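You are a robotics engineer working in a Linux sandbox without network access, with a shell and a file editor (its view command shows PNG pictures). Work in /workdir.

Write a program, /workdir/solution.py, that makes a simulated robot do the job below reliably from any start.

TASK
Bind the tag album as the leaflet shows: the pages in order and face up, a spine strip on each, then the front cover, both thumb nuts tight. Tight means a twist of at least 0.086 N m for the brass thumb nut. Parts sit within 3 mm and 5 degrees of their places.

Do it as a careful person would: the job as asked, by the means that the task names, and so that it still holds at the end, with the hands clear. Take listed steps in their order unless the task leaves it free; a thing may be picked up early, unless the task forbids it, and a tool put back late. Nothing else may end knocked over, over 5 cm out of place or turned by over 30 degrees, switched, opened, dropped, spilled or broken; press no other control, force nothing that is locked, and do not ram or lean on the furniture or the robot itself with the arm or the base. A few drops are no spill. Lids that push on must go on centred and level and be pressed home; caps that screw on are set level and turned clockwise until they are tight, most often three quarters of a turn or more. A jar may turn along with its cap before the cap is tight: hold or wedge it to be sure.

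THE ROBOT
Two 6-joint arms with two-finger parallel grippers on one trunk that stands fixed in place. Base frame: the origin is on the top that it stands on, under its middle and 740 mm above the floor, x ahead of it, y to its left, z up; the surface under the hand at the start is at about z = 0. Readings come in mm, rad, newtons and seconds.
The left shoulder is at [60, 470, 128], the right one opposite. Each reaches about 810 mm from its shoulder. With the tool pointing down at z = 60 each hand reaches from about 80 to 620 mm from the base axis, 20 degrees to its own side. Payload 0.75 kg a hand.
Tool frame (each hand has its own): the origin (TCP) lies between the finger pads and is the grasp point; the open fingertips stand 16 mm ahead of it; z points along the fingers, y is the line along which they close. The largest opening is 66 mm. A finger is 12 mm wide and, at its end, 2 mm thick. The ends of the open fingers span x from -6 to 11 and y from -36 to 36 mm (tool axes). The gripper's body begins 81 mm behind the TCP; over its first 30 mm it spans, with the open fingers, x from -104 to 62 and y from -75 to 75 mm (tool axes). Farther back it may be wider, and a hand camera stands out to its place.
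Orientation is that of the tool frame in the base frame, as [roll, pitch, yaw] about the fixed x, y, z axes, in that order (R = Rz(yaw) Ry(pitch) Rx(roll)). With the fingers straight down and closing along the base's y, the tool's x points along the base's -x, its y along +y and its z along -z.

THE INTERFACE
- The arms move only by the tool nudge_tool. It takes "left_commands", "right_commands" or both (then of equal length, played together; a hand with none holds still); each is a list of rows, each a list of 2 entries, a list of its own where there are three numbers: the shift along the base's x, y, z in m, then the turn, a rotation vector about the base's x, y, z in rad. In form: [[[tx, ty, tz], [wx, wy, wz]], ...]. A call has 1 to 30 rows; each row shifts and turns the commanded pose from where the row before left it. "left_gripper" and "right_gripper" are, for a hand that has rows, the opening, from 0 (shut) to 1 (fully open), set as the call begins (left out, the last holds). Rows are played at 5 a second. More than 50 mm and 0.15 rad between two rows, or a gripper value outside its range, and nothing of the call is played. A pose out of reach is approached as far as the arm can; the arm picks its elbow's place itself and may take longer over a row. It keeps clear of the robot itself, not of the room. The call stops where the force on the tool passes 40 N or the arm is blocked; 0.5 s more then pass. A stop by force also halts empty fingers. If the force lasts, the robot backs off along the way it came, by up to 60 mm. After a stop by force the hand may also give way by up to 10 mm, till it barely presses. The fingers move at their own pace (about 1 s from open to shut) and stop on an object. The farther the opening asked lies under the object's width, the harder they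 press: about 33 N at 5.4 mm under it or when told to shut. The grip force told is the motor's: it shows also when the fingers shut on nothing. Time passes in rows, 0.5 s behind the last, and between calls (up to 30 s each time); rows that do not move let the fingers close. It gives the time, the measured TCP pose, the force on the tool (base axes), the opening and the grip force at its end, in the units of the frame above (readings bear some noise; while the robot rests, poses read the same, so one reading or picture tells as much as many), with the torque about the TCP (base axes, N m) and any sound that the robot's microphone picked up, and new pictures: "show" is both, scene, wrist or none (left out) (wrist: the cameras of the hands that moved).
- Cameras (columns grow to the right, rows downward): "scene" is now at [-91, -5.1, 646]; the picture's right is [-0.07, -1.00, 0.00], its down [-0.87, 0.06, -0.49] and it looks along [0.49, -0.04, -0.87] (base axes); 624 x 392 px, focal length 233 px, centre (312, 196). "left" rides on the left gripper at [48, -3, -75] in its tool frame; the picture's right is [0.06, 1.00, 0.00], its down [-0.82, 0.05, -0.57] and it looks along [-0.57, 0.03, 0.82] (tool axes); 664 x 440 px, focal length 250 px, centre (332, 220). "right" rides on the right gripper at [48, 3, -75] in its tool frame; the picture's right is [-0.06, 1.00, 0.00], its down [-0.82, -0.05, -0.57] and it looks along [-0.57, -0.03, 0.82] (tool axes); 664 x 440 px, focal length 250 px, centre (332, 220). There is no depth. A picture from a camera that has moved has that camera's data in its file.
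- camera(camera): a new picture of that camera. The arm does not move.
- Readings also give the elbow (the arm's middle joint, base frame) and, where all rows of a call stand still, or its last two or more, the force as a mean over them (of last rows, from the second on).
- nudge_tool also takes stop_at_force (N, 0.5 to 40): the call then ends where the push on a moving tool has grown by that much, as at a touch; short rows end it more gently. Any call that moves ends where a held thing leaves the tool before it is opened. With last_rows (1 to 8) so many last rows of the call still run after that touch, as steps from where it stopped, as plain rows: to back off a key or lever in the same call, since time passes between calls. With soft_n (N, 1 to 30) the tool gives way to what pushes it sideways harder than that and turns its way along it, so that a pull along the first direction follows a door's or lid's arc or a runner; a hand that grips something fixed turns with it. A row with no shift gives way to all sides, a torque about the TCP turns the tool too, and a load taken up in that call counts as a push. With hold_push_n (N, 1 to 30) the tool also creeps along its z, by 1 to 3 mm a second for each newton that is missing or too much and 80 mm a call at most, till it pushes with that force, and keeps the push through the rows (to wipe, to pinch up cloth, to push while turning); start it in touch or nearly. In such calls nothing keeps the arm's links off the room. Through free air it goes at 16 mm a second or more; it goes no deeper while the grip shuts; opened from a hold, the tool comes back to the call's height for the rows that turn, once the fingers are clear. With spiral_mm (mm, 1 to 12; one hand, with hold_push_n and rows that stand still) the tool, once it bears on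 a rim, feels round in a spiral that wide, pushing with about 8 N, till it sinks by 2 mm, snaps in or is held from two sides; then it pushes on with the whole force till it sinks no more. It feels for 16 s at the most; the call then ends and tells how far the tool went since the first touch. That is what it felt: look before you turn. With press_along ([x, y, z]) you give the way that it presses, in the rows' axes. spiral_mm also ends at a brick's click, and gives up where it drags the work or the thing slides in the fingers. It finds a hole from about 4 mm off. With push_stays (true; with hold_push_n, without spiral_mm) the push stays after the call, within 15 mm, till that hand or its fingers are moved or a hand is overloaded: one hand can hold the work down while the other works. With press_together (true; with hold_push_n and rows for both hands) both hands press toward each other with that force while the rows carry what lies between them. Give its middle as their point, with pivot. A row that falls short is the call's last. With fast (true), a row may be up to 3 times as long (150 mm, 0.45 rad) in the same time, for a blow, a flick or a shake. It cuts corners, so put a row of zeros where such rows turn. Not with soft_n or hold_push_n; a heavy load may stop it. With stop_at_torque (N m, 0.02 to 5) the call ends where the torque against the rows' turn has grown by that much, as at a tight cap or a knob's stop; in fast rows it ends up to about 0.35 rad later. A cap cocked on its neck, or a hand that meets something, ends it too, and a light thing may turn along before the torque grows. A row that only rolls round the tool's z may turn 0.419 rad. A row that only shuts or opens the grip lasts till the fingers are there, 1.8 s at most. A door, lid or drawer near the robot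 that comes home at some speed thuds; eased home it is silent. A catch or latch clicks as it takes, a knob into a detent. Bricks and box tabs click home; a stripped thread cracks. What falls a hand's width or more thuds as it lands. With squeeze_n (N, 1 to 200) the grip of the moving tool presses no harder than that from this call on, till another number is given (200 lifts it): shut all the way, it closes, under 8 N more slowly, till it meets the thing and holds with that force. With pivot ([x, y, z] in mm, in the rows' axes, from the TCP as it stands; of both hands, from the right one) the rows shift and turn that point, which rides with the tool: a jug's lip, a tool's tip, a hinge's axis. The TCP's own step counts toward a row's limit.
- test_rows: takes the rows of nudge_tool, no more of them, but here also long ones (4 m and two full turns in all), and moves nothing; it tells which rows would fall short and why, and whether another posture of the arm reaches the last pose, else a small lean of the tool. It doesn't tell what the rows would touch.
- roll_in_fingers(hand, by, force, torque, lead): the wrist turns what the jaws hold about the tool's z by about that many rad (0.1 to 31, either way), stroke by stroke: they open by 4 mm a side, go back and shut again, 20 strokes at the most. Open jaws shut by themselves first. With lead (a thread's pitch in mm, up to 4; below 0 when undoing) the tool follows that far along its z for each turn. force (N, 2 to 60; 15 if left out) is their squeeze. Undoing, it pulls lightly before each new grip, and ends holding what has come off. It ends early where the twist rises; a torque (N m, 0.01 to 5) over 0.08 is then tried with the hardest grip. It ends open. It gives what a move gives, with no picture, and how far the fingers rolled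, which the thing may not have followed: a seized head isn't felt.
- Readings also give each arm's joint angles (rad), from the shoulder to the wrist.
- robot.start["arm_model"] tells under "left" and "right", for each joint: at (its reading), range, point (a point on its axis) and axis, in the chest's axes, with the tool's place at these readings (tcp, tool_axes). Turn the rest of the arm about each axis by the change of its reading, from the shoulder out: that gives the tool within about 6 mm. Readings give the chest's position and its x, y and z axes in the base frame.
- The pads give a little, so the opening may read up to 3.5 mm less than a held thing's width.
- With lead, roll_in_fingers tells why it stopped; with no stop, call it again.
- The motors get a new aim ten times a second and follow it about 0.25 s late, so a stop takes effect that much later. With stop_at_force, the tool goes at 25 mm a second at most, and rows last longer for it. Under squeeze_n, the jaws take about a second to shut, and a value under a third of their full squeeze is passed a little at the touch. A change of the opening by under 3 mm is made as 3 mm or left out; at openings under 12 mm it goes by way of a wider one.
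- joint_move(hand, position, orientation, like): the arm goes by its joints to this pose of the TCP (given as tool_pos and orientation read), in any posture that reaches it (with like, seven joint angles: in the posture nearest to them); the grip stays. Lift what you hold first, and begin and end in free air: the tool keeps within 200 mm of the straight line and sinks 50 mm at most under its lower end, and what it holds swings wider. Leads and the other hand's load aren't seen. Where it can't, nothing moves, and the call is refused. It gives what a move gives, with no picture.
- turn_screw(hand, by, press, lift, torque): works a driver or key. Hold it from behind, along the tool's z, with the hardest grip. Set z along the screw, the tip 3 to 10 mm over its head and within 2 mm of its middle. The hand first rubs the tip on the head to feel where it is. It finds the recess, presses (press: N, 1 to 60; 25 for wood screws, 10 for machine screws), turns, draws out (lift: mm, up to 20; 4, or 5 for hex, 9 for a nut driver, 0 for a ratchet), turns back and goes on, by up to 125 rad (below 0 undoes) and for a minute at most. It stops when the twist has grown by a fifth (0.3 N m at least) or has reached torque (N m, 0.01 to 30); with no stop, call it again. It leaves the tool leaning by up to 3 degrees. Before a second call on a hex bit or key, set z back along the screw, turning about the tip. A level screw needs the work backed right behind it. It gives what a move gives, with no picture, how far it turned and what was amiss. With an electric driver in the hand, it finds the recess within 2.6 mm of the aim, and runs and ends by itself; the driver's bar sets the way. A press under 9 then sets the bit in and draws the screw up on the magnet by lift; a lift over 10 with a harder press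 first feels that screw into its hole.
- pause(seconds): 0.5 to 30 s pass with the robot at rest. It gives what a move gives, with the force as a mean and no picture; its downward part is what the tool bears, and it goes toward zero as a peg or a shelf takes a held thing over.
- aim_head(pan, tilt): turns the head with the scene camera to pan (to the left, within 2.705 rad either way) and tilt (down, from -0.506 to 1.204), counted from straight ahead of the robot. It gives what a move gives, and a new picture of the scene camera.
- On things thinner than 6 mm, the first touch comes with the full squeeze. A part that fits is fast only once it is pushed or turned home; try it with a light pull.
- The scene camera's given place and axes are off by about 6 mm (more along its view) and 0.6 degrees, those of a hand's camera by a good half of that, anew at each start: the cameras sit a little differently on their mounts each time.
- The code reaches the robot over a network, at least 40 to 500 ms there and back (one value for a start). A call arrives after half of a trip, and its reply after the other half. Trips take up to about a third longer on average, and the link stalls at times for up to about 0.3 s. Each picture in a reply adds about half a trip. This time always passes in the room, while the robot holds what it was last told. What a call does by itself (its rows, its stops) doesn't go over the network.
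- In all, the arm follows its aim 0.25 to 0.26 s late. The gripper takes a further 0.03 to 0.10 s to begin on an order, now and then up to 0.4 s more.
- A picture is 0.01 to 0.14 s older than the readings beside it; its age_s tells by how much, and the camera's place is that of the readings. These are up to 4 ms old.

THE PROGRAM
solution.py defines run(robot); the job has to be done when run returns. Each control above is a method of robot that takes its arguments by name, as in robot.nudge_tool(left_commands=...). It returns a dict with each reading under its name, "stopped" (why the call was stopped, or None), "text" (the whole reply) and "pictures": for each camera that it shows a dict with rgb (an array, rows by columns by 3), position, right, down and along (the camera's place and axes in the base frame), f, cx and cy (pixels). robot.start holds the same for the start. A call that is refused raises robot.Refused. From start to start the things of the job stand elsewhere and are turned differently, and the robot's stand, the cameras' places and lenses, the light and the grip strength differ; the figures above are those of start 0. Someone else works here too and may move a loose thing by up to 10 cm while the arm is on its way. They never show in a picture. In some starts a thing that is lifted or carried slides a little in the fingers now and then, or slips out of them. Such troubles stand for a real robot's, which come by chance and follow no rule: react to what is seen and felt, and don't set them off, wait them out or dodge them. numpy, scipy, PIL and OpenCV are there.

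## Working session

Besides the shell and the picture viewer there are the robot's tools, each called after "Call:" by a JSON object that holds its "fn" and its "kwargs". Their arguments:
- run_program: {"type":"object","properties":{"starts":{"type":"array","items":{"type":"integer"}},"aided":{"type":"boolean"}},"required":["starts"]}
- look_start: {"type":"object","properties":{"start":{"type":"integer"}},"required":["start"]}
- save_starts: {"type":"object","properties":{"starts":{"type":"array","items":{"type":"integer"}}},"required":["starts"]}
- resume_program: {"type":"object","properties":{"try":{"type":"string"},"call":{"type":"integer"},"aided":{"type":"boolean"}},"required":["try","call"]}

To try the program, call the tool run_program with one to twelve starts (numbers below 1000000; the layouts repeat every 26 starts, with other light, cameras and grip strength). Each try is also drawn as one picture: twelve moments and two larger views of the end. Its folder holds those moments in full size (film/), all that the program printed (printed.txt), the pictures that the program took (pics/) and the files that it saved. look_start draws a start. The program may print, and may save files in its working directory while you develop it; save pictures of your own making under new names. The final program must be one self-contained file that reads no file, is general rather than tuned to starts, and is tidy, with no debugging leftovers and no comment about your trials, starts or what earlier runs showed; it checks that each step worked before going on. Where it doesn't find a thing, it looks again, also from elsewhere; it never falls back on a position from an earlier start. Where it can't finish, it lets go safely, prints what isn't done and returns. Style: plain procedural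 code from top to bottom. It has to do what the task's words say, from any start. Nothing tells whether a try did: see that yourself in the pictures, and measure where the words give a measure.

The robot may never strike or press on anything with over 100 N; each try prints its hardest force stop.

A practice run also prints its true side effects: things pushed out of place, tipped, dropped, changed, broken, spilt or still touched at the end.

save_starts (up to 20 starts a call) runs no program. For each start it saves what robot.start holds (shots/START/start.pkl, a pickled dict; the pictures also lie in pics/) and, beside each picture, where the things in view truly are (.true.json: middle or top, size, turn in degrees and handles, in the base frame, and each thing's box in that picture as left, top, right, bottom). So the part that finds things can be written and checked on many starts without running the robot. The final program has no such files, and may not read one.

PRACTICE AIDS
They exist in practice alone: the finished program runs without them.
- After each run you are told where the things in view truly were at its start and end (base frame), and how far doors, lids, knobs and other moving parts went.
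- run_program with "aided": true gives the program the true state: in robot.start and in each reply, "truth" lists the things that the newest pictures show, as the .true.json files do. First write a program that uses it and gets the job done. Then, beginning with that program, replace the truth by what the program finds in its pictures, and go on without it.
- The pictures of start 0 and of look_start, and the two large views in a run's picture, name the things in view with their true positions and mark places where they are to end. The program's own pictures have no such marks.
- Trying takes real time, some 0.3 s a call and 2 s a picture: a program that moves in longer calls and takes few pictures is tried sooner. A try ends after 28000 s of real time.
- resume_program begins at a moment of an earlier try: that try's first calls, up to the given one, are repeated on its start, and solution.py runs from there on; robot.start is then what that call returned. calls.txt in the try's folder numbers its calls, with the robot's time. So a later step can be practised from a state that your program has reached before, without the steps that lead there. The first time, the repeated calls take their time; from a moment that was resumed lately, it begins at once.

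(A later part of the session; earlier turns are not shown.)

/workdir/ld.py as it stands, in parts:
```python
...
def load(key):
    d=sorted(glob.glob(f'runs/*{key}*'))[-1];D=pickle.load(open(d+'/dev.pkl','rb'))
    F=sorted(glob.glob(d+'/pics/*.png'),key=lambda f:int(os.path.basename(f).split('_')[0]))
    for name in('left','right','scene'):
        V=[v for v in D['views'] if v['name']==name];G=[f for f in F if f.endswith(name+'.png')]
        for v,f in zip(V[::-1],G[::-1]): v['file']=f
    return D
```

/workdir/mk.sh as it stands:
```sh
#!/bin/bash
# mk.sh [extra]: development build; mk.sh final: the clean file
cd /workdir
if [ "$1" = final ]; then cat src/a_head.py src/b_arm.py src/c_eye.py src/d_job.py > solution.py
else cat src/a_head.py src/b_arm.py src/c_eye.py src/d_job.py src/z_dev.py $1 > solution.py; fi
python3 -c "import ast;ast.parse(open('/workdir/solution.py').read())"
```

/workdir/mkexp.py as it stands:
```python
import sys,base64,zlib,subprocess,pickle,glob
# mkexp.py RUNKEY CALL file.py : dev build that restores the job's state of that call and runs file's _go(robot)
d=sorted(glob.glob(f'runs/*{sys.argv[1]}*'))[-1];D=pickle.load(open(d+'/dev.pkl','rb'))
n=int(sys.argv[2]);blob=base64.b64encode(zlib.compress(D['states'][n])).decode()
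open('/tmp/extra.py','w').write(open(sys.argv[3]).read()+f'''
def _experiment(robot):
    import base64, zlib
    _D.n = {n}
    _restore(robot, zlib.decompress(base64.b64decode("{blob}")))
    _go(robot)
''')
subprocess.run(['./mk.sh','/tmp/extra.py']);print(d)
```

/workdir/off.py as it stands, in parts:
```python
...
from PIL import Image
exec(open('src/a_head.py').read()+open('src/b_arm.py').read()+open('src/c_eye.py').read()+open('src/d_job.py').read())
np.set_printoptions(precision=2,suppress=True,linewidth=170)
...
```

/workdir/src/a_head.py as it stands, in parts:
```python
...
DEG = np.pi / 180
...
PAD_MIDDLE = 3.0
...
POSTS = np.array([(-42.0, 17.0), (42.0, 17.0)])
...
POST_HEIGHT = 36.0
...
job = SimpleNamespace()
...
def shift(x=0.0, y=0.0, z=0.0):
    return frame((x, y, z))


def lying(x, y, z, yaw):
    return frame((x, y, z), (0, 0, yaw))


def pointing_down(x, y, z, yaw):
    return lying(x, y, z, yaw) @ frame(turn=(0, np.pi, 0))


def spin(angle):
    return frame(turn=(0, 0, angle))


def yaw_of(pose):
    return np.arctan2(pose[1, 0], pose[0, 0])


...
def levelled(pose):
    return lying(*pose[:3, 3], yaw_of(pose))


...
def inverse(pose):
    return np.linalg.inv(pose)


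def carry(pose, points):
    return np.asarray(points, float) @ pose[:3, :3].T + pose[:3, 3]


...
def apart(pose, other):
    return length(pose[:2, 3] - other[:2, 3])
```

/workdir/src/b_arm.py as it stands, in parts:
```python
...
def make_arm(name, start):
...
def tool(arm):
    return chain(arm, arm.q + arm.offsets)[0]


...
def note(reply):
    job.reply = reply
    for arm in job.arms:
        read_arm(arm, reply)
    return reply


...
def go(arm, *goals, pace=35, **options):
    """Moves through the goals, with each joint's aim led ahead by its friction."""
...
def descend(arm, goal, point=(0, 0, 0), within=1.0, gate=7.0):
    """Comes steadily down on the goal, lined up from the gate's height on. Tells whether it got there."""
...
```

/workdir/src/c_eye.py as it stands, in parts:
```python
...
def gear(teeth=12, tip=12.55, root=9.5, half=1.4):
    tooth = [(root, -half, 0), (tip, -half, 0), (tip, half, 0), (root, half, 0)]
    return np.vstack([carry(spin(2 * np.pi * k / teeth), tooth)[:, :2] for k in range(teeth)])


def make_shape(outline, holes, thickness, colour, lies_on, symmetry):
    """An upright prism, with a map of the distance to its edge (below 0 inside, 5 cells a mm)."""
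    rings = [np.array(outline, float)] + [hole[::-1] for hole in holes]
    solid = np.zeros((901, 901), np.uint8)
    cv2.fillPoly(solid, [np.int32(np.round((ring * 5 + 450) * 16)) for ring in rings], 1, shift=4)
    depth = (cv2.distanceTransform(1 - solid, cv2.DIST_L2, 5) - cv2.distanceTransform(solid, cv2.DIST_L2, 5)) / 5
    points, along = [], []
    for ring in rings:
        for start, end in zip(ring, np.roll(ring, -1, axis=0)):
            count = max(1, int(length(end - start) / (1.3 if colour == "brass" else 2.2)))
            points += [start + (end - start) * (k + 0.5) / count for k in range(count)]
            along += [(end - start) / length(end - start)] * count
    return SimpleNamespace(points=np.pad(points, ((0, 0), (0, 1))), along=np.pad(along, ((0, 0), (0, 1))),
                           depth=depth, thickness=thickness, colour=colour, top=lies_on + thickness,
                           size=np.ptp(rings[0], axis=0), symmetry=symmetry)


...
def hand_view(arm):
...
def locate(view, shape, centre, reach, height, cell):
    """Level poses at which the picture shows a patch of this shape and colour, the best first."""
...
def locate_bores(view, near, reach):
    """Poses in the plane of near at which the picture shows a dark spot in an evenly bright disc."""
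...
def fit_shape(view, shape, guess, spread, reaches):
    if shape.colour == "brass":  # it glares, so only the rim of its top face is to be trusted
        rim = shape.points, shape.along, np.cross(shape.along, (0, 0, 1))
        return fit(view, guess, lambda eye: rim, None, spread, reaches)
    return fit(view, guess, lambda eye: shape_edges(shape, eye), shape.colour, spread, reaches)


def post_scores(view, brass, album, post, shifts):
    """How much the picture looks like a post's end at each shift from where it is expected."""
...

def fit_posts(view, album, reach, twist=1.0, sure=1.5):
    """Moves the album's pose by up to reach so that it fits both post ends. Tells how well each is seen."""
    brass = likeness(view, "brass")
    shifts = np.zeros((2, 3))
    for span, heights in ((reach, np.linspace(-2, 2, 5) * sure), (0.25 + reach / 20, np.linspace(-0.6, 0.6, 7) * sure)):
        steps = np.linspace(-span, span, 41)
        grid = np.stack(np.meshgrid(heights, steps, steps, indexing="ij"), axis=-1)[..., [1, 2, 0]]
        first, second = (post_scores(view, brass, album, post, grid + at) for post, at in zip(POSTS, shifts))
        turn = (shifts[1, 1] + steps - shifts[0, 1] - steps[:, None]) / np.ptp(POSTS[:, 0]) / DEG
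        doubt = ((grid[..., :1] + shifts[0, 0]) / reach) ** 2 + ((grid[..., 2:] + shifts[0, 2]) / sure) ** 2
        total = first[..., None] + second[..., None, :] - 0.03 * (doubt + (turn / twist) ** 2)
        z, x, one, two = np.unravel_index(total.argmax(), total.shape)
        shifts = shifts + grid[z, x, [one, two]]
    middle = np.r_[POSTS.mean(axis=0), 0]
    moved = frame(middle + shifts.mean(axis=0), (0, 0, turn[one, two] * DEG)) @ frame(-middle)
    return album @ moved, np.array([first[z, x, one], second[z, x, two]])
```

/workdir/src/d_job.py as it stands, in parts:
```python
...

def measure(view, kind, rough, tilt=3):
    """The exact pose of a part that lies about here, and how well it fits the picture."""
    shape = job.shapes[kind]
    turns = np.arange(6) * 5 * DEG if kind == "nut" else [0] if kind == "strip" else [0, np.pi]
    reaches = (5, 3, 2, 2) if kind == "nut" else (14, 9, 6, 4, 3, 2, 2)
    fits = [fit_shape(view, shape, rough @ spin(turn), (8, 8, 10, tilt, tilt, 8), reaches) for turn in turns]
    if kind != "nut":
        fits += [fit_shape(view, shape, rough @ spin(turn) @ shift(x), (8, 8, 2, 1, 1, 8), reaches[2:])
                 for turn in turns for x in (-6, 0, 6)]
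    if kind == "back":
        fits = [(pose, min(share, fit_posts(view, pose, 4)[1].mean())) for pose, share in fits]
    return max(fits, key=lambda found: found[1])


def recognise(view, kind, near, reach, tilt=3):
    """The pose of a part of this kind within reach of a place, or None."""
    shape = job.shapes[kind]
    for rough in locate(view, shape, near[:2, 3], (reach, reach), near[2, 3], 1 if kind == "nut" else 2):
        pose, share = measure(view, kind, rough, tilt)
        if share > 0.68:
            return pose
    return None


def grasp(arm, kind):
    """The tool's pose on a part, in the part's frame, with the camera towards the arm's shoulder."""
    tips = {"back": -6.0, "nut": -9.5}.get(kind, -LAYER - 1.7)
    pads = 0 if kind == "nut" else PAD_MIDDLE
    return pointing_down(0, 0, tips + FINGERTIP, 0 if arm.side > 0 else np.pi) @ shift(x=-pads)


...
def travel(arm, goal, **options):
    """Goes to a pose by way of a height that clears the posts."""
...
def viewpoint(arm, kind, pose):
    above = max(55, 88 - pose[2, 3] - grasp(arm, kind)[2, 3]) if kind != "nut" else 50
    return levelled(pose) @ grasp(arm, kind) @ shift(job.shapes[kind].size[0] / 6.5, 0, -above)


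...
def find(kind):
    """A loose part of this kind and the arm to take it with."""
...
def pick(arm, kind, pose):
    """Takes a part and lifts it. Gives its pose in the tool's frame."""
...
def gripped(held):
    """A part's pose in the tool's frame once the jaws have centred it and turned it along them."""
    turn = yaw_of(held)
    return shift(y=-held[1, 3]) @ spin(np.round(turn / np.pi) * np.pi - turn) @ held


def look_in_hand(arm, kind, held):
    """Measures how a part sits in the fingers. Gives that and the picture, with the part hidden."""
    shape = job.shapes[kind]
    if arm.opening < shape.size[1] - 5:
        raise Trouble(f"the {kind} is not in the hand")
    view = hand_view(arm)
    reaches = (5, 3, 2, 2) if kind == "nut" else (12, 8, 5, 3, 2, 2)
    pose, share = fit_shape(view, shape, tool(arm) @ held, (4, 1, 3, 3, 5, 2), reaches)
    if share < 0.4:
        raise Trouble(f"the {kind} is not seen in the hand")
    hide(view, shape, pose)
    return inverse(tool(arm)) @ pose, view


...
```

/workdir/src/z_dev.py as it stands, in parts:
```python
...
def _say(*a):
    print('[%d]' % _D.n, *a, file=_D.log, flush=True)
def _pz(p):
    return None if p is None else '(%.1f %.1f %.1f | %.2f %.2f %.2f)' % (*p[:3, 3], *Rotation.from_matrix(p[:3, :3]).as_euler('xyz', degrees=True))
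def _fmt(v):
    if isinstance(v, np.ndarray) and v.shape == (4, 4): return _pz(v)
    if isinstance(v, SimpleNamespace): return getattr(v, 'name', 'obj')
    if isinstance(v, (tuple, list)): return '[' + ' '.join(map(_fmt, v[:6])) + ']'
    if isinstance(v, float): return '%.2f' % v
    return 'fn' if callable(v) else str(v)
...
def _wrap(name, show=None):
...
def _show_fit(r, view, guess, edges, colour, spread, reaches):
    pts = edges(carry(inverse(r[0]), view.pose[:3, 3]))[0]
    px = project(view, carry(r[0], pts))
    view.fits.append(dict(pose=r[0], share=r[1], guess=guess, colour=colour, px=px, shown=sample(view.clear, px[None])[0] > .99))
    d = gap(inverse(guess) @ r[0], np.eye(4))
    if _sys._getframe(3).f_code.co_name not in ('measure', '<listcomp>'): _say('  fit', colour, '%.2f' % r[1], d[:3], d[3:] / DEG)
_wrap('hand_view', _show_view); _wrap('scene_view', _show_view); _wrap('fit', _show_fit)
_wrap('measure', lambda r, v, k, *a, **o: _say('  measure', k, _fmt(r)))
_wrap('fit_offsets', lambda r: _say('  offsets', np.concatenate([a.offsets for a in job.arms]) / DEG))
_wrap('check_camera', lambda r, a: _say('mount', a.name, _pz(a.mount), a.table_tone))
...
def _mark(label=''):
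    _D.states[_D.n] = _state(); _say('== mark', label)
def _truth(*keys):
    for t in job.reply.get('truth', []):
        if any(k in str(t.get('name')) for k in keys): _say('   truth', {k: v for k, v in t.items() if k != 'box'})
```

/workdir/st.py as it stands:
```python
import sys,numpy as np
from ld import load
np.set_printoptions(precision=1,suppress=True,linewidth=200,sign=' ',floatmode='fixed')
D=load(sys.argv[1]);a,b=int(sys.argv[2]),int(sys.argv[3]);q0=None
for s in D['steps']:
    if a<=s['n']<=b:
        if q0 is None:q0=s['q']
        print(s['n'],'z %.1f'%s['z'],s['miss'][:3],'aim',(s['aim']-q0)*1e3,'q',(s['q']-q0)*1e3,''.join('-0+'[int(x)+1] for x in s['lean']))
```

```bash
cd /workdir && python3 - <<'EOF'
s=open('src/d_job.py').read()
a=s.index('def measure(');b=s.index('def grasp(')
s=s[:a]+'''def measure(view, kind, rough, tilt=3):
    """The exact pose of a plate that lies about here, and how well it fits the picture."""
    shape, fits = job.shapes[kind], []
    for guess in [rough] if kind == "strip" else [rough, rough @ spin(np.pi)]:
        fits += [fit_shape(view, shape, guess, (8, 8, 10, tilt, tilt, 8), (14, 9, 6, 4, 3, 2, 2))]
        fits += [fit_shape(view, shape, guess @ shift(x), (8, 8, 2, 1, 1, 8), (6, 4, 3, 2, 2)) for x in (-6, 0, 6)]
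    if kind == "back":
        fits = [(pose, min(share, fit_posts(view, pose, 4)[1].mean())) for pose, share in fits]
    return max(fits, key=lambda found: found[1])


def measure_nut(view, rough, spread=(3, 3, 8, 3, 3, 8)):
    fits = [fit_shape(view, job.shapes["nut"], rough @ spin(turn * DEG), spread, (3, 2, 2, 2)) for turn in (-10, 0, 10)]
    return max(fits, key=lambda found: found[1])


def recognise(view, kind, near, reach, tilt=3):
    """The pose of a part of this kind within reach of a place, or None."""
    if kind == "nut":
        roughs = sorted(locate_bores(view, near, reach), key=lambda rough: apart(rough, near))
    else:
        roughs = locate(view, job.shapes[kind], near[:2, 3], (reach, reach), near[2, 3], 2)
    for rough in roughs:
        pose, share = measure_nut(view, rough) if kind == "nut" else measure(view, kind, rough, tilt)
        if share > 0.68:
            return pose
    return None


'''+s[b:]
s=s.replace('''    above = max(55, 88 - pose[2, 3] - grasp(arm, kind)[2, 3]) if kind != "nut" else 50
''','''    above = max(55, 95 - pose[2, 3] - grasp(arm, kind)[2, 3])
''')
s=s.replace('''    reaches = (5, 3, 2, 2) if kind == "nut" else (12, 8, 5, 3, 2, 2)
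    pose, share = fit_shape(view, shape, tool(arm) @ held, (4, 1, 3, 3, 5, 2), reaches)
''','''    if kind == "nut":
        rough = (locate_bores(view, tool(arm) @ held, 8) + [tool(arm) @ held])[0]
        pose, share = measure_nut(view, rough, (3, 1, 1, 3, 5, 8))
    else:
        pose, share = fit_shape(view, shape, tool(arm) @ held, (4, 1, 3, 3, 5, 2), (12, 8, 5, 3, 2, 2))
''')
open('src/d_job.py','w').write(s)
s=open('src/c_eye.py').read()
s=s.replace('def fit_posts(view, album, reach, twist=1.0, sure=1.5):','def fit_posts(view, album, reach, twist=1.0, sure=1.5, bare=(1, 1)):')
s=s.replace('first, second = (post_scores(view, brass, album, post, grid + at) for post, at in zip(POSTS, shifts))','first, second = (bare[k] * post_scores(view, brass, album, POSTS[k], grid + shifts[k]) for k in (0, 1))')
open('src/c_eye.py','w').write(s)
s=open('src/z_dev.py').read()
s=s.replace("not in ('measure', '<listcomp>')","not in ('measure', 'measure_nut', '<listcomp>')")
s=s.replace("_wrap('fit_offsets'","_wrap('measure_nut', lambda r, *a, **o: _say('  nut', _fmt(r)))\n_wrap('fit_offsets'")
s=s.replace("colour=colour,","colour=str(colour),")
open('src/z_dev.py','w').write(s)
EOF
cat > src/e1.py <<'EOF'
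def _go(robot):
    arm, pose = find("nut")
    _truth('nut')
    pose = lying(*pose[:2, 3], 19, yaw_of(pose))
    held = pick(arm, "nut", pose)
    job.held = held
    _truth('nut')
    _mark('nut held')
    def over(bottom, aside=(0, 0)):
        return job.album @ shift(*(POSTS[1] + aside), bottom + 13) @ grasp(arm, "nut") @ inverse(gripped(levelled(held @ pointing_down(0,0,0,0)) @ inverse(pointing_down(0,0,0,0))) @ grasp(arm, "nut"))
    def over(bottom, aside=(0, 0)):
        goal = job.album @ shift(*(POSTS[1] + aside), bottom) @ pointing_down(0, 0, 0, np.pi)
        return goal @ shift(*-carry(held, (0, 0, -13)))
    travel(arm, over(POST_HEIGHT + 26, (-25, 0)))
    descend(arm, over(POST_HEIGHT + 10, (-25, 0)), within=1.5, gate=3)
    held, view = look_in_hand(arm, "nut", held)
    album, seen = fit_posts(view, job.album, 5)
    album, seen = fit_posts(view, job.album, 5, sure=0.1, bare=(0, 1))
    job.album = album
    _truth('nut', 'back')
    go(arm, over(POST_HEIGHT + 14), pace=8)
    job.held = held
    _mark('above')
    descend(arm, over(POST_HEIGHT - 3), carry(held, (0, 0, -13)), within=0.5, gate=10)
    held, view = look_in_hand(arm, "nut", held)
    _say('nut in album', _pz(inverse(job.album) @ tool(arm) @ held))
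    _truth('nut', 'back')
    job.held = held
    _mark('on post')
EOF
python3 mkexp.py 016_ 447 src/e1.py
```

```text
runs/016_start3
```

Call:
{"fn": "resume_program", "kwargs": {"try": "016_start3", "call": 447, "aided": true}}

```text
start 3: the program ran to its end; ended at 752 s after 39 calls; force stops 0; side effects: album nut is still touched; picture: runs/017_start3/film.png
truly, at the start (base frame, mm): album back with two posts middle [347.0, -69.0, 23.0], turned 34.0 degrees; black spine strip middle [281.0, -448.0, 16.0], turned -90.0 degrees; teal tag page middle [388.0, 90.0, 17.0], turned -90.0 degrees; black spine strip middle [323.0, -448.0, 16.0], turned -90.0 degrees; cream tag page middle [302.0, 250.0, 17.0], turned -90.0 degrees; black spine strip middle [365.0, -448.0, 16.0], turned -90.0 degrees; red tag page middle [388.0, 250.0, 17.0], turned -90.0 degrees; black spine strip middle [407.0, -448.0, 16.0], turned -90.0 degrees; blue tag page middle [302.0, 90.0, 17.0], turned -90.0 degrees; album front cover middle [386.0, -288.0, 16.0], turned -90.0 degrees; brass thumb nut middle [295.0, -256.0, 13.0], turned -90.0 degrees; brass thumb nut middle [296.0, -320.0, 13.0], turned -90.0 degrees; tag page board middle [345.0, 170.0, 7.0], turned -90.0 degrees; tag album leaflet middle [602.0, -108.0, 133.0], turned -99.0 degrees; album parts board middle [344.0, -368.0, 7.0], turned -90.0 degrees
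truly, at the end (base frame, mm): album back with two posts middle [149.0, -2.0, 22.0], turned -90.0 degrees; teal tag page middle [149.0, -2.0, 12.0], turned -89.0 degrees; cream tag page middle [149.0, -1.0, 18.0], turned -90.0 degrees; red tag page middle [149.0, -1.0, 24.0], turned -89.0 degrees; black spine strip middle [166.0, -1.0, 31.0], turned -90.0 degrees; blue tag page middle [149.0, -1.0, 30.0], turned -90.0 degrees; album front cover middle [149.0, -1.0, 35.0], turned -90.0 degrees; brass thumb nut middle [295.0, -256.0, 13.0], turned -90.0 degrees; brass thumb nut middle [166.0, -44.0, 48.0], turned -92.0 degrees; rumpled yellow t-shirt middle [290.0, 474.0, 28.0], its own corners (two of the hem, then the upper outer ends) [[227.0, 492.0, 2.0], [256.0, 405.0, 2.0], [286.0, 378.0, 1.0], [246.0, 556.0, 1.0]], the middle of its top edge [389.0, 453.0, 2.0], 20% lying open; tag page board middle [345.0, 170.0, 7.0], turned -90.0 degrees; album parts board middle [344.0, -368.0, 7.0], turned -90.0 degrees; pad of kraft card middle [645.0, 470.0, 9.0], turned -83.0 degrees; tag album leaflet middle [602.0, -108.0, 133.0], turned -99.0 degrees
```

```bash
cd /workdir && cut -c1-200 runs/017_start3/dev.txt | head -60
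```

```text
[449] survey nut [(281, -314), (281, -251), (284, 358), (224, 400), (221, 547), (200, 523)]
[451]   nut [(299.7 -321.7 22.0 | 1.20 0.02 1.09) 1.00]
[453]   nut [(299.6 -322.5 22.8 | -0.01 0.77 -88.89) 1.00]
[453]    truth {'name': 'brass thumb nut', 'centre': [295.0, -256.0, 13.0], 'size': [25.0, 25.0, 13.0], 'yaw': -90.0, 'tilt': 0, 'foot_top_z': [6.0, 19.0]}
[453]    truth {'name': 'brass thumb nut', 'centre': [296.0, -320.0, 13.0], 'size': [25.0, 25.0, 13.0], 'yaw': -90.0, 'tilt': 0, 'foot_top_z': [6.0, 19.0]}
[464]   descend True z 25.5 [1.23 0.9  0.07] [ 0.28 -0.28 -0.02] F [-3.8, -1.6, -0.6]
[467]   nut [(300.3 -320.3 77.0 | 0.88 1.56 -88.67) 0.83]
[467]   held nut (-1.8 0.1 5.7 | -179.56 -1.31 -0.04) opening 23.4 grip 15.9
[467]    truth {'name': 'brass thumb nut', 'centre': [295.0, -256.0, 13.0], 'size': [25.0, 25.0, 13.0], 'yaw': -90.0, 'tilt': 0, 'foot_top_z': [6.0, 19.0]}
[467]    truth {'name': 'brass thumb nut', 'centre': [297.0, -319.0, 70.0], 'size': [25.0, 25.0, 13.0], 'yaw': -90.0, 'tilt': 1, 'foot_top_z': [64.0, 77.0]}
[467] == mark nut held
[472]   descend True z 73.7 [3.   0.24 0.28] [ 0.02 -0.03 -0.21] F [0.8, 2.1, 0.9]
[473]   nut [(166.3 -25.6 68.0 | 0.18 2.22 -89.74) 0.93]
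[473]   held nut (-1.6 0.1 5.3 | -179.79 -2.24 0.01) opening 23.4 grip 16.2
[473]   posts [1.31 1.54] [ 0.04 -0.41  1.2 ] 0.05
[473]   posts [0.   1.54] [-0.2  -0.35  0.  ] 0.00
[473]    truth {'name': 'album back with two posts', 'centre': [149.0, -6.0, 23.0], 'size': [130.0, 54.0, 45.0], 'yaw': -91.0, 'tilt': 0, 'foot_top_z': [0.0, 45.0]}
[473]    truth {'name': 'brass thumb nut', 'centre': [295.0, -256.0, 13.0], 'size': [25.0, 25.0, 13.0], 'yaw': -90.0, 'tilt': 0, 'foot_top_z': [6.0, 19.0]}
[473]    truth {'name': 'brass thumb nut', 'centre': [163.0, -23.0, 59.0], 'size': [25.0, 25.0, 13.0], 'yaw': -91.0, 'tilt': 0, 'foot_top_z': [53.0, 66.0]}
[474] == mark above
[485]   descend True z 60.3 [-0.51  0.4  -0.63] [-0.15  0.17  0.13] F [-1.1, -8.3, 10.2]
[486]   nut [(169.7 -46.6 56.3 | -0.62 2.13 -91.15) 0.90]
[486]   held nut (-5.2 0.0 4.6 | 179.21 -1.86 1.09) opening 21.8 grip 16.6
[486] nut in album (39.1 17.5 47.3 | -0.62 2.13 -1.21)
[486]    truth {'name': 'album back with two posts', 'centre': [149.0, -2.0, 22.0], 'size': [130.0, 54.0, 45.0], 'yaw': -90.0, 'tilt': 0, 'foot_top_z': [0.0, 45.0]}
[486]    truth {'name': 'brass thumb nut', 'centre': [295.0, -256.0, 13.0], 'size': [25.0, 25.0, 13.0], 'yaw': -90.0, 'tilt': 0, 'foot_top_z': [6.0, 19.0]}
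[486]    truth {'name': 'brass thumb nut', 'centre': [166.0, -44.0, 48.0], 'size': [25.0, 25.0, 13.0], 'yaw': -92.0, 'tilt': 0, 'foot_top_z': [41.0, 54.0]}
[486] == mark on post
```

```bash
cd /workdir && python3 st.py 017_ 474 486; python3 sh.py 017_ 467,473,486 2 2 170,60,500,330; python3 - <<'EOF'
exec(open('/workdir/off.py').read())
st=pickle.load(open('/workdir/shots/3/start.pkl','rb'))
for n in('left','right'):
    a=make_arm(n,st);print(carry(inverse(a.home),a.points[5]),a.home[:3,:3].T@a.axes[5],a.limits[5])
EOF
```

```text
475 z 72.6 [  2.4  -2.9 -18.2] aim [-13.5  -1.6  11.5   2.6 -19.9 -11.1] q [ 0.0  0.0  0.0  0.0  0.0  0.0] -+++--
476 z 71.6 [  1.1   0.4 -12.3] aim [-13.5  -1.2  12.0  -5.3 -22.6 -11.1] q [-0.6  4.7 -3.6 -5.7  3.8 -1.6] -++---
477 z 71.4 [ -0.2   0.7 -11.2] aim [-13.5  -0.9  12.4   0.9 -25.3 -11.1] q [-1.0  5.1 -3.5 -3.2  1.8 -2.9] -+++--
478 z 69.7 [ -0.0   0.3 -11.0] aim [-13.5   2.0  15.9   0.9 -32.3 -11.1] q [ 0.1  3.8  4.6 -4.5 -9.4 -3.0] -+++--
479 z 67.7 [ 0.2  0.4 -9.4] aim [-13.5   4.9  19.3   0.9 -40.0 -11.0] q [ -0.2   8.8   4.1  -4.5 -13.8  -3.2] -+++--
480 z 66.1 [-0.1 -0.3 -7.4] aim [-13.5   7.9  22.7   0.9 -45.5 -11.0] q [ -0.7  10.4   7.2  -4.2 -20.5  -3.7] -+++--
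481 z 65.4 [-0.3 -0.5 -5.8] aim [-13.5  10.9  26.0   0.8 -50.2 -11.0] q [ -0.7  11.5   8.4  -4.0 -23.8  -3.7] -+++--
482 z 63.9 [-0.3 -0.7 -5.0] aim [-13.5  13.9  29.3   0.8 -54.4 -10.9] q [ -1.2  12.4  12.2  -3.4 -26.3  -4.3] -+++--
483 z 63.5 [-0.2  0.1 -3.6] aim [-13.5  16.9  32.6   0.8 -60.8 -10.9] q [ -1.1  12.2  13.8  -3.4 -27.8  -4.1] -+++--
484 z 63.2 [-0.1  0.3 -3.2] aim [-13.5  20.0  35.9   0.8 -67.9 -10.9] q [ -1.5  11.7  16.1  -3.0 -31.5  -4.6] -+++--
485 z 61.0 [-0.2  0.3 -2.8] aim [-13.5  25.5  25.2   0.8 -69.5 -10.9] q [ -2.5  16.0  17.4  -2.5 -34.9  -3.7] -+-+--
[  0.06   0.03 -95.02] [-0. -0. -1.] [-3.05  3.05]
[  0.02  -0.01 -95.02] [0. 0. 1.] [-3.05  3.05]
```

View /workdir/pics/m.png

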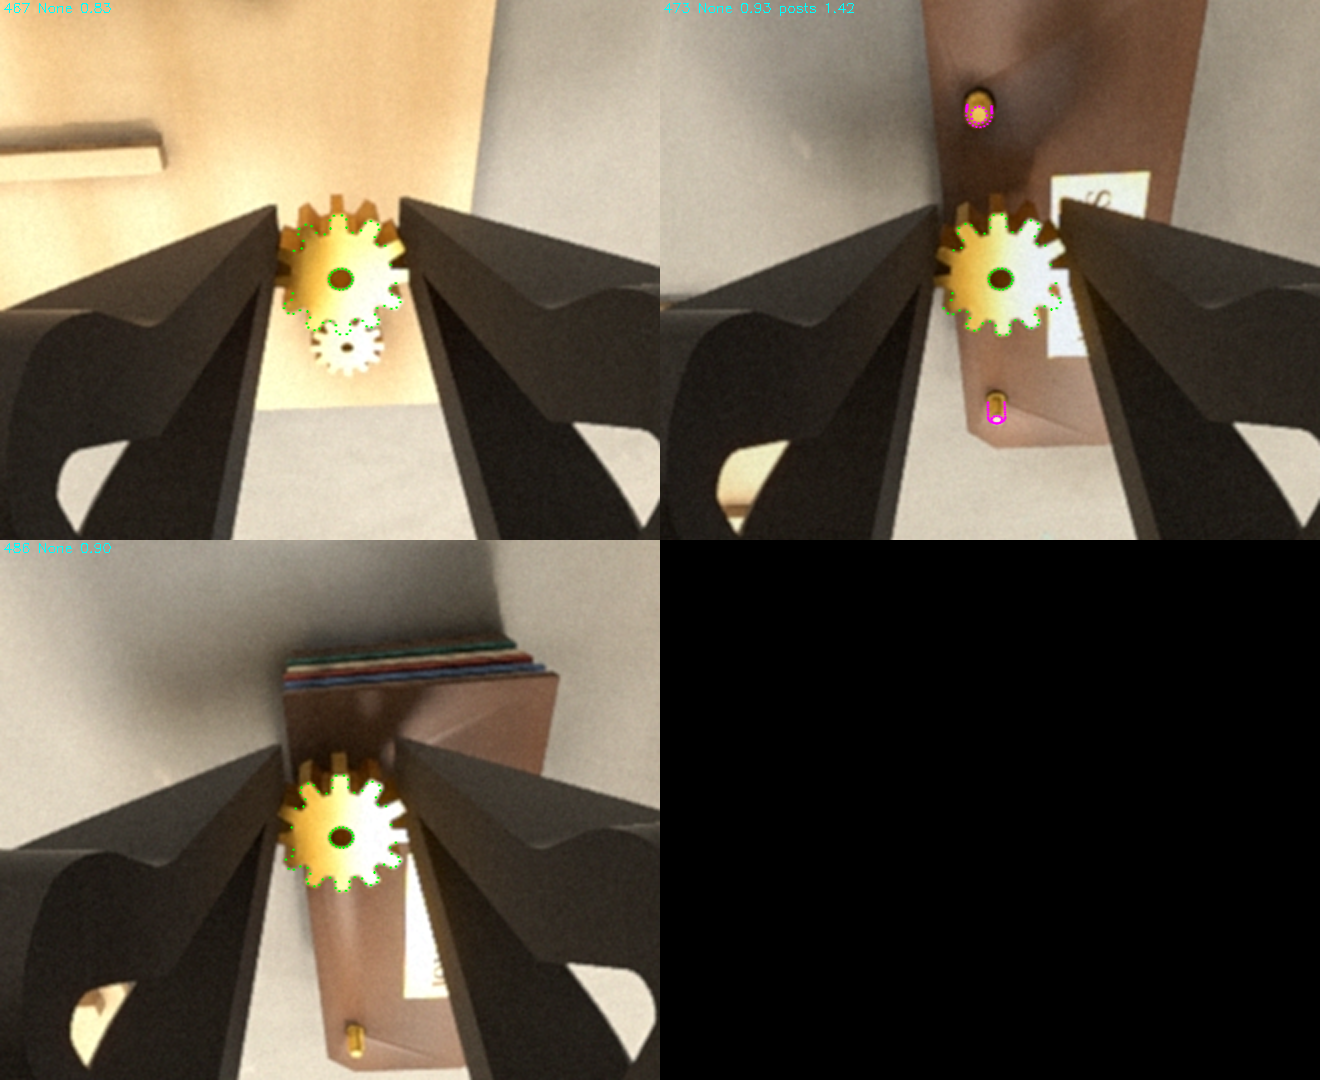

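```bash
cd /workdir && python3 - <<'EOF'
s=open('src/d_job.py').read()
s=s.replace('''"nut": -9.5}''','''"nut": -11.0}''').replace('pads = 0 if kind == "nut" else PAD_MIDDLE','pads = 2.0 if kind == "nut" else PAD_MIDDLE')
s=s.replace('''        if share > 0.68:
            return pose
''','''        if share > 0.68 and kind == "nut":
            top = min((job.shapes[kind].top, job.shapes[kind].thickness), key=lambda z: abs(pose[2, 3] - 2 - z))
            if abs(pose[2, 3] - 2 - top) < 4:
                pose = measure_nut(view, lying(*pose[:2, 3], top, yaw_of(pose)), (3, 3, 0.1, 1, 1, 8))[0]
        if share > 0.68:
            return pose
''')
open('src/d_job.py','w').write(s)
s=open('src/c_eye.py').read()
s=s.replace("carry(spin(2 * np.pi * k / teeth), tooth)","carry(spin(2 * np.pi * (k + 0.5) / teeth), tooth)")
open('src/c_eye.py','w').write(s)
s=open('src/e1.py').read()
s=s.replace("    pose = lying(*pose[:2, 3], 19, yaw_of(pose))\n","")
s=s.replace("descend(arm, over(POST_HEIGHT - 3), carry","descend(arm, over(POST_HEIGHT - 4), carry")
s+='''
    for k in range(2):
        r = note(robot.roll_in_fingers(hand=arm.name, by=3.14, force=10, lead=0.8))
        _say(r['text']); _say(_pz(tool(arm)))
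        arm.aim = arm.q + arm.sag
        hand_view(arm); _truth('nut', 'back')
        _mark('rolled')
'''
open('src/e1.py','w').write(s)
EOF
python3 mkexp.py 016_ 447 src/e1.py
```

```text
runs/016_start3
```

Call:
{"fn": "resume_program", "kwargs": {"try": "016_start3", "call": 447, "aided": true}}

```text
start 3: the program ran to its end; ended at 814 s after 44 calls; force stops 0; side effects: none; picture: runs/018_start3/film.png
truly, at the start (base frame, mm): album back with two posts middle [347.0, -69.0, 23.0], turned 34.0 degrees; black spine strip middle [281.0, -448.0, 16.0], turned -90.0 degrees; teal tag page middle [388.0, 90.0, 17.0], turned -90.0 degrees; black spine strip middle [323.0, -448.0, 16.0], turned -90.0 degrees; cream tag page middle [302.0, 250.0, 17.0], turned -90.0 degrees; black spine strip middle [365.0, -448.0, 16.0], turned -90.0 degrees; red tag page middle [388.0, 250.0, 17.0], turned -90.0 degrees; black spine strip middle [407.0, -448.0, 16.0], turned -90.0 degrees; blue tag page middle [302.0, 90.0, 17.0], turned -90.0 degrees; album front cover middle [386.0, -288.0, 16.0], turned -90.0 degrees; brass thumb nut middle [295.0, -256.0, 13.0], turned -90.0 degrees; brass thumb nut middle [296.0, -320.0, 13.0], turned -90.0 degrees; tag page board middle [345.0, 170.0, 7.0], turned -90.0 degrees; tag album leaflet middle [602.0, -108.0, 133.0], turned -99.0 degrees; album parts board middle [344.0, -368.0, 7.0], turned -90.0 degrees
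truly, at the end (base frame, mm): album back with two posts middle [149.0, -4.0, 23.0], turned -91.0 degrees; teal tag page middle [149.0, -4.0, 12.0], turned -90.0 degrees; cream tag page middle [149.0, -3.0, 18.0], turned -91.0 degrees; red tag page middle [149.0, -4.0, 24.0], turned -90.0 degrees; blue tag page middle [149.0, -3.0, 30.0], turned -91.0 degrees; album front cover middle [149.0, -3.0, 35.0], turned -91.0 degrees; brass thumb nut middle [166.0, -46.0, 47.0], turned -95.0 degrees; brass thumb nut middle [295.0, -320.0, 13.0], turned -90.0 degrees; rumpled yellow t-shirt middle [290.0, 474.0, 28.0], its own corners (two of the hem, then the upper outer ends) [[227.0, 492.0, 2.0], [256.0, 405.0, 2.0], [286.0, 378.0, 1.0], [246.0, 556.0, 1.0]], the middle of its top edge [389.0, 453.0, 2.0], 20% lying open; tag page board middle [345.0, 170.0, 7.0], turned -90.0 degrees; album parts board middle [344.0, -368.0, 7.0], turned -90.0 degrees; pad of kraft card middle [645.0, 470.0, 9.0], turned -83.0 degrees; tag album leaflet middle [602.0, -108.0, 133.0], turned -99.0 degrees
```

```bash
cd /workdir && cut -c1-260 runs/018_start3/dev.txt | grep -v "295.0, -256\|^left\|^chest\|^head" | sed "s/'size.*13.0\], 'yaw/'yaw/" | head -90
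```

```text
[449] survey nut [(281, -251), (281, -314), (284, 358), (221, 547), (224, 403), (200, 523)]
[451]   nut [(299.1 -257.8 21.0 | 0.13 1.21 -13.81) 0.99]
[451]   nut [(299.3 -257.2 19.0 | 0.26 0.13 -13.94) 0.95]
[453]   nut [(298.7 -258.2 22.4 | -0.53 0.34 -103.65) 0.99]
[453]   nut [(299.0 -257.2 19.0 | -0.10 0.39 -103.72) 0.93]
[453]    truth {'name': 'brass thumb nut', 'centre': [296.0, -320.0, 13.0], 'yaw': -90.0, 'tilt': 0, 'foot_top_z': [6.0, 19.0]}
[465]   descend True z 24.0 [0.41 0.22 0.  ] [ 0.21  0.43 -0.42] F [0.4, 0.6, 3.0]
[468]   nut [(299.9 -256.2 80.2 | -0.21 2.43 -104.50) 0.89]
[468]   held nut (1.8 0.1 3.2 | 179.30 -2.27 0.56) opening 23.7 grip 15.3
[468]    truth {'name': 'brass thumb nut', 'centre': [297.0, -255.0, 74.0], 'yaw': -91.0, 'tilt': 1, 'foot_top_z': [67.0, 81.0]}
[468]    truth {'name': 'brass thumb nut', 'centre': [295.0, -320.0, 13.0], 'yaw': -90.0, 'tilt': 0, 'foot_top_z': [6.0, 19.0]}
[468] == mark nut held
[473]   descend True z 71.2 [ 0.31 -0.33 -0.09] [-0.03 -0.05  0.65] F [0.1, 0.4, 0.6]
[474]   nut [(169.3 -25.4 68.5 | -1.04 2.58 -91.12) 0.93]
[474]   held nut (2.2 0.1 2.5 | 179.01 -2.55 0.53) opening 23.4 grip 15.1
[474]   posts [1.39 1.63] [ 0.03 -0.34  1.2 ] 0.19
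[474]   posts [0.   1.63] [-0.2 -0.2  0. ] 0.00
[474]    truth {'name': 'album back with two posts', 'centre': [149.0, -6.0, 23.0], 'size': [130.0, 54.0, 45.0], 'yaw': -91.0, 'tilt': 0, 'foot_top_z': [0.0, 45.0]}
[474]    truth {'name': 'brass thumb nut', 'centre': [166.0, -23.0, 60.0], 'yaw': -77.0, 'tilt': 0, 'foot_top_z': [53.0, 67.0]}
[474]    truth {'name': 'brass thumb nut', 'centre': [295.0, -320.0, 13.0], 'yaw': -90.0, 'tilt': 0, 'foot_top_z': [6.0, 19.0]}
[475] == mark above
[486]   descend True z 56.5 [-0.43 -0.42  0.08] [-0.39 -0.1   0.04] F [-1.9, -6.3, 7.7]
[487]   nut [(170.1 -48.5 54.9 | -0.90 4.26 -90.14) 0.87]
[487]   held nut (1.0 0.1 1.4 | 179.19 -3.87 0.16) opening 23.4 grip 15.6
[487] nut in album (40.9 17.8 45.9 | -0.90 4.26 -0.20)
[487]    truth {'name': 'album back with two posts', 'centre': [149.0, -5.0, 22.0], 'size': [130.0, 54.0, 45.0], 'yaw': -90.0, 'tilt': 0, 'foot_top_z': [0.0, 45.0]}
[487]    truth {'name': 'brass thumb nut', 'centre': [166.0, -47.0, 48.0], 'yaw': -76.0, 'tilt': 0, 'foot_top_z': [41.0, 54.0]}
[487]    truth {'name': 'brass thumb nut', 'centre': [295.0, -320.0, 13.0], 'yaw': -90.0, 'tilt': 0, 'foot_top_z': [6.0, 19.0]}
[487] == mark on post
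[488] roll_in_fingers {'hand': 'right', 'by': 3.14, 'force': 10, 'lead': 0.8} None 
[488] time_s: 778.3
right_tool_pos: [171.7, -52.0, 53.5]
right_orientation: [-3.103, -0.005, -3.11]
right_ft_force: [0.0, -1.1, 0.5]
right_mean force: [-0.35, -0.7, 0.37]
right_moment: [-0.07, 0.04, 0.04]
right_grip_width: 37.8
right_finger_force: 0.1
right_joint angles: [1.312, 0.393, 0.0, 1.623, -0.005, 1.166, 1.283]
right_elbow: [102.9, -306.0, 381.9]
fingers rolled: 3.142
strokes: 4
[488] (169.8 -46.3 54.3 | 179.86 -0.96 -176.80)
[489]    truth {'name': 'album back with two posts', 'centre': [150.0, -4.0, 23.0], 'size': [130.0, 54.0, 45.0], 'yaw': -90.0, 'tilt': 0, 'foot_top_z': [0.0, 45.0]}
[489]    truth {'name': 'brass thumb nut', 'centre': [167.0, -46.0, 48.0], 'yaw': 86.0, 'tilt': 0, 'foot_top_z': [41.0, 54.0]}
[489]    truth {'name': 'brass thumb nut', 'centre': [295.0, -320.0, 13.0], 'yaw': -90.0, 'tilt': 0, 'foot_top_z': [6.0, 19.0]}
[489] == mark rolled
[490] roll_in_fingers {'hand': 'right', 'by': 3.14, 'force': 10, 'lead': 0.8} None 
[490] time_s: 812.9
right_tool_pos: [174.6, -56.5, 56.3]
right_orientation: [-3.11, 0.033, 2.114]
right_ft_force: [1.3, 3.9, 0.0]
right_mean force: [1.2, 4.2, 0.59]
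right_moment: [-0.03, 0.05, 0.08]
right_grip_width: 65.9
right_finger_force: 0.0
right_joint angles: [1.302, 0.382, 0.0, 1.63, -0.002, 1.175, 2.33]
right_elbow: [103.8, -308.9, 384.0]
fingers rolled: 3.142
strokes: 2
[490] (172.8 -50.8 57.0 | -178.78 -0.50 122.48)
[491]    truth {'name': 'album back with two posts', 'centre': [149.0, -4.0, 23.0], 'size': [130.0, 54.0, 45.0], 'yaw': -91.0, 'tilt': 0, 'foot_top_z': [0.0, 45.0]}
[491]    truth {'name': 'brass thumb nut', 'centre': [166.0, -46.0, 47.0], 'yaw': -95.0, 'tilt': 0, 'foot_top_z': [41.0, 54.0]}
[491]    truth {'name': 'brass thumb nut', 'centre': [295.0, -320.0, 13.0], 'yaw': -90.0, 'tilt': 0, 'foot_top_z': [6.0, 19.0]}
[491] == mark rolled
```

```bash
cd /workdir && python3 - <<'EOF'
s=open('src/z_dev.py').read()
s=s.replace("_say('   truth', {k: v for k, v in t.items() if k != 'box'})","_say('   truth', t['name'][:11], t.get('centre'), t.get('yaw'), t.get('tilt'), t.get('foot_top_z'))")
s+='''
def _short(r, name):
    return ' | '.join(l for l in r['text'].split('\\n') if not l.startswith(('left' if name == 'right' else 'right', 'chest', 'head', name + '_elbow', name + '_orient', name + '_tool')))
'''
open('src/z_dev.py','w').write(s)
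EOF
cat > src/e2.py <<'EOF'
def _go(robot):
    arm = job.arms[1]
    for k in range(5):
        r = note(robot.roll_in_fingers(hand=arm.name, by=12.57, force=10, lead=0.8, torque=0.07))
        _say(_short(r, arm.name)); _say(_pz(tool(arm)))
        arm.aim = arm.q + arm.sag
        v = hand_view(arm); _truth('nut', 'back')
        recognise(v, 'nut', job.album @ shift(42, 17, 43), 15)
        _mark('rolled')
        if r['fingers rolled'] < 12: break
EOF
python3 mkexp.py 018_ 487 src/e2.py
```

```text
runs/018_start3
```

Call:
{"fn": "resume_program", "kwargs": {"try": "018_start3", "call": 487, "aided": true}}

```text
start 3: the program ran to its end; ended at 797 s after 2 calls; force stops 0; side effects: none; picture: runs/019_start3/film.png
truly, at the start (base frame, mm): album back with two posts middle [347.0, -69.0, 23.0], turned 34.0 degrees; black spine strip middle [281.0, -448.0, 16.0], turned -90.0 degrees; teal tag page middle [388.0, 90.0, 17.0], turned -90.0 degrees; black spine strip middle [323.0, -448.0, 16.0], turned -90.0 degrees; cream tag page middle [302.0, 250.0, 17.0], turned -90.0 degrees; black spine strip middle [365.0, -448.0, 16.0], turned -90.0 degrees; red tag page middle [388.0, 250.0, 17.0], turned -90.0 degrees; black spine strip middle [407.0, -448.0, 16.0], turned -90.0 degrees; blue tag page middle [302.0, 90.0, 17.0], turned -90.0 degrees; album front cover middle [386.0, -288.0, 16.0], turned -90.0 degrees; brass thumb nut middle [295.0, -256.0, 13.0], turned -90.0 degrees; brass thumb nut middle [296.0, -320.0, 13.0], turned -90.0 degrees; tag page board middle [345.0, 170.0, 7.0], turned -90.0 degrees; tag album leaflet middle [602.0, -108.0, 133.0], turned -99.0 degrees; album parts board middle [344.0, -368.0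, 7.0], turned -90.0 degrees
truly, at the end (base frame, mm): album back with two posts middle [149.0, -4.0, 23.0], turned -90.0 degrees; teal tag page middle [149.0, -4.0, 12.0], turned -90.0 degrees; cream tag page middle [149.0, -4.0, 18.0], turned -90.0 degrees; red tag page middle [149.0, -4.0, 24.0], turned -90.0 degrees; blue tag page middle [149.0, -4.0, 30.0], turned -91.0 degrees; album front cover middle [148.0, -5.0, 35.0], turned -90.0 degrees; brass thumb nut middle [165.0, -46.0, 48.0], turned -90.0 degrees; brass thumb nut middle [295.0, -320.0, 13.0], turned -90.0 degrees; rumpled yellow t-shirt middle [290.0, 474.0, 28.0], its own corners (two of the hem, then the upper outer ends) [[227.0, 492.0, 2.0], [256.0, 405.0, 2.0], [286.0, 378.0, 1.0], [246.0, 556.0, 1.0]], the middle of its top edge [389.0, 453.0, 2.0], 20% lying open; tag page board middle [345.0, 170.0, 7.0], turned -90.0 degrees; album parts board middle [344.0, -368.0, 7.0], turned -90.0 degrees; pad of kraft card middle [645.0, 470.0, 9.0], turned -83.0 degrees; tag album leaflet middle [602.0, -108.0, 133.0], turned -99.0 degrees
```

```bash
cd /workdir && cut -c1-460 runs/019_start3/dev.txt | grep -v "295.0, -320"  | head -90
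```

```text
[488] roll_in_fingers {'hand': 'right', 'by': 12.57, 'force': 10, 'lead': 0.8, 'torque': 0.07} the twist at the wrist rose to the torque asked for 
[488] time_s: 796.6 | right_ft_force: [-0.6, 0.7, -0.3] | right_mean force: [0.49, 0.08, 0.34] | right_moment: [-0.05, 0.02, 0.04] | right_grip_width: 65.6 | right_finger_force: 0.0 | right_joint angles: [1.314, 0.408, 0.0, 1.6, -0.028, 1.189, -0.01] | fingers rolled: 0.227 | strokes: 2 | stopped: the twist at the wrist rose to the torque asked for
[488] (173.6 -45.3 54.0 | -179.93 -1.16 -102.00)
[489]    truth album back  [149.0, -4.0, 23.0] -90.0 0 [0.0, 45.0]
[489]    truth brass thumb [165.0, -46.0, 48.0] -90.0 0 [41.0, 54.0]
[489]   nut [(168.7 -49.7 58.1 | -0.07 0.63 -103.91) 0.89]
[489] == mark rolled
```

```bash
cd /workdir && cat > src/e2.py <<'EOF'
def _go(robot):
    arm = job.arms[1]
    for k in range(6):
        r = note(robot.roll_in_fingers(hand=arm.name, by=12.57, force=10, lead=0.8))
        _say(_short(r, arm.name)); _say(_pz(tool(arm)))
        arm.aim = arm.q + arm.sag
        v = hand_view(arm); _truth('nut', 'back')
        recognise(v, 'nut', job.album @ shift(42, 17, 43), 15)
        _mark('rolled')
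        if r['stopped']: break
EOF
python3 mkexp.py 018_ 487 src/e2.py
```

```text
runs/018_start3
```

Call:
{"fn": "resume_program", "kwargs": {"try": "018_start3", "call": 487, "aided": true}}

```text
start 3: the program ran to its end; ended at 1113 s after 10 calls; force stops 0; side effects: album front is still touched; album nut is still touched; picture: runs/020_start3/film.png
truly, at the start (base frame, mm): album back with two posts middle [347.0, -69.0, 23.0], turned 34.0 degrees; black spine strip middle [281.0, -448.0, 16.0], turned -90.0 degrees; teal tag page middle [388.0, 90.0, 17.0], turned -90.0 degrees; black spine strip middle [323.0, -448.0, 16.0], turned -90.0 degrees; cream tag page middle [302.0, 250.0, 17.0], turned -90.0 degrees; black spine strip middle [365.0, -448.0, 16.0], turned -90.0 degrees; red tag page middle [388.0, 250.0, 17.0], turned -90.0 degrees; black spine strip middle [407.0, -448.0, 16.0], turned -90.0 degrees; blue tag page middle [302.0, 90.0, 17.0], turned -90.0 degrees; album front cover middle [386.0, -288.0, 16.0], turned -90.0 degrees; brass thumb nut middle [295.0, -256.0, 13.0], turned -90.0 degrees; brass thumb nut middle [296.0, -320.0, 13.0], turned -90.0 degrees; tag page board middle [345.0, 170.0, 7.0], turned -90.0 degrees; tag album leaflet middle [602.0, -108.0, 133.0], turned -99.0 degrees; album parts board middle [344.0, -368.0, 7.0], turned -90.0 degrees
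truly, at the end (base frame, mm): album back with two posts middle [159.0, -7.0, 23.0], turned -87.0 degrees; teal tag page middle [159.0, -7.0, 12.0], turned -87.0 degrees; cream tag page middle [159.0, -6.0, 18.0], turned -87.0 degrees; red tag page middle [159.0, -7.0, 24.0], turned -86.0 degrees; blue tag page middle [159.0, -7.0, 30.0], turned -87.0 degrees; album front cover middle [160.0, -7.0, 35.0], turned -87.0 degrees; brass thumb nut middle [179.0, -48.0, 46.0], turned -100.0 degrees; brass thumb nut middle [295.0, -320.0, 13.0], turned -90.0 degrees; rumpled yellow t-shirt middle [290.0, 474.0, 28.0], its own corners (two of the hem, then the upper outer ends) [[227.0, 492.0, 2.0], [256.0, 405.0, 2.0], [286.0, 378.0, 1.0], [246.0, 556.0, 1.0]], the middle of its top edge [389.0, 453.0, 2.0], 20% lying open; tag page board middle [345.0, 170.0, 7.0], turned -90.0 degrees; album parts board middle [344.0, -368.0, 7.0], turned -90.0 degrees; pad of kraft card middle [645.0, 470.0, 9.0], turned -83.0 degrees; tag album leaflet middle [602.0, -108.0, 133.0], turned -99.0 degrees
```

```bash
cd /workdir && cut -c1-460 runs/020_start3/dev.txt | grep -v "295.0, -320"  | head -90
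```

```text
[488] roll_in_fingers {'hand': 'right', 'by': 12.57, 'force': 10, 'lead': 0.8} None 
[488] time_s: 825.2 | right_ft_force: [1.2, 1.8, 1.6] | right_mean force: [0.71, 1.27, 1.25] | right_moment: [-0.09, 0.07, 0.01] | right_grip_width: 65.9 | right_finger_force: 0.0 | right_joint angles: [1.309, 0.374, 0.0, 1.641, -0.007, 1.154, 2.566] | fingers rolled: 4.817 | strokes: 5
[488] (170.8 -48.5 57.8 | -179.55 -0.83 109.55)
[489]    truth album back  [150.0, -5.0, 23.0] -91.0 0 [0.0, 45.0]
[489]    truth brass thumb [166.0, -47.0, 47.0] 11.0 0 [41.0, 54.0]
[489]   nut [(168.8 -46.2 56.8 | -0.30 0.93 -93.62) 0.89]
[489] == mark rolled
[490] roll_in_fingers {'hand': 'right', 'by': 12.57, 'force': 10, 'lead': 0.8} None 
[490] time_s: 908.4 | right_ft_force: [1.0, 1.1, 0.4] | right_mean force: [0.38, 1.34, 0.55] | right_moment: [0.01, 0.03, 0.06] | right_grip_width: 65.9 | right_finger_force: 0.0 | right_joint angles: [1.3, 0.377, 0.0, 1.634, -0.009, 1.161, 0.621] | fingers rolled: 5.393 | strokes: 5
[490] (175.3 -49.1 58.5 | 179.15 -0.17 -139.48)
[491]    truth album back  [151.0, -8.0, 23.0] -92.0 0 [0.0, 45.0]
[491]    truth brass thumb [167.0, -51.0, 47.0] 20.0 0 [40.0, 53.0]
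[491]   nut [(169.0 -53.2 56.2 | -0.61 0.79 -83.64) 0.87]
[491] == mark rolled
[492] roll_in_fingers {'hand': 'right', 'by': 12.57, 'force': 10, 'lead': 0.8} None 
[492] time_s: 1009.0 | right_ft_force: [0.4, 4.0, -0.7] | right_mean force: [1.44, 3.75, 0.09] | right_moment: [-0.05, 0.06, 0.02] | right_grip_width: 65.9 | right_finger_force: 0.1 | right_joint angles: [1.279, 0.389, 0.0, 1.628, 0.0, 1.15, 1.831] | fingers rolled: 6.336 | strokes: 7
[492] (183.3 -48.0 54.8 | 179.73 -1.37 149.77)
[493]    truth album back  [159.0, -6.0, 23.0] -87.0 0 [0.0, 45.0]
[493]    truth brass thumb [178.0, -47.0, 46.0] -52.0 0 [39.0, 52.0]
[493]   nut [(179.9 -46.4 55.1 | -0.77 0.22 -95.95) 0.87]
[493] == mark rolled
[494] roll_in_fingers {'hand': 'right', 'by': 12.57, 'force': 10, 'lead': 0.8} None 
[494] time_s: 1077.4 | right_ft_force: [-1.0, -2.6, -0.4] | right_mean force: [-0.69, -2.24, -0.11] | right_moment: [0.07, 0.01, 0.03] | right_grip_width: 65.9 | right_finger_force: 0.1 | right_joint angles: [1.274, 0.391, 0.0, 1.628, 0.009, 1.161, 2.332] | fingers rolled: 0.925 | strokes: 4
[494] (183.6 -50.7 54.2 | -178.80 -1.18 120.51)
[495]    truth album back  [158.0, -7.0, 23.0] -87.0 0 [0.0, 45.0]
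[495]    truth brass thumb [177.0, -48.0, 46.0] -98.0 0 [39.0, 52.0]
[495]   nut [(179.5 -47.1 55.2 | -0.42 1.20 -82.32) 0.88]
[495] == mark rolled
[496] roll_in_fingers {'hand': 'right', 'by': 12.57, 'force': 10, 'lead': 0.8} the arm has no room for the strokes 
[496] time_s: 1112.0 | right_ft_force: [-1.2, 0.0, 0.1] | right_moment: [0.09, -0.1, -0.01] | right_grip_width: 24.3 | right_finger_force: 7.9 | right_joint angles: [1.271, 0.389, 0.0, 1.634, 0.021, 1.161, 3.061] | fingers rolled: 0.052 | strokes: 3 | stopped: the arm has no room for the strokes
[496] (181.7 -51.7 53.5 | -177.57 0.09 78.34)
[497]    truth album back  [159.0, -7.0, 23.0] -87.0 0 [0.0, 45.0]
[497]    truth brass thumb [179.0, -48.0, 46.0] -100.0 0 [39.0, 52.0]
[497]   nut [(182.9 -47.0 54.9 | 0.31 0.44 -83.88) 0.92]
[497] == mark rolled
```

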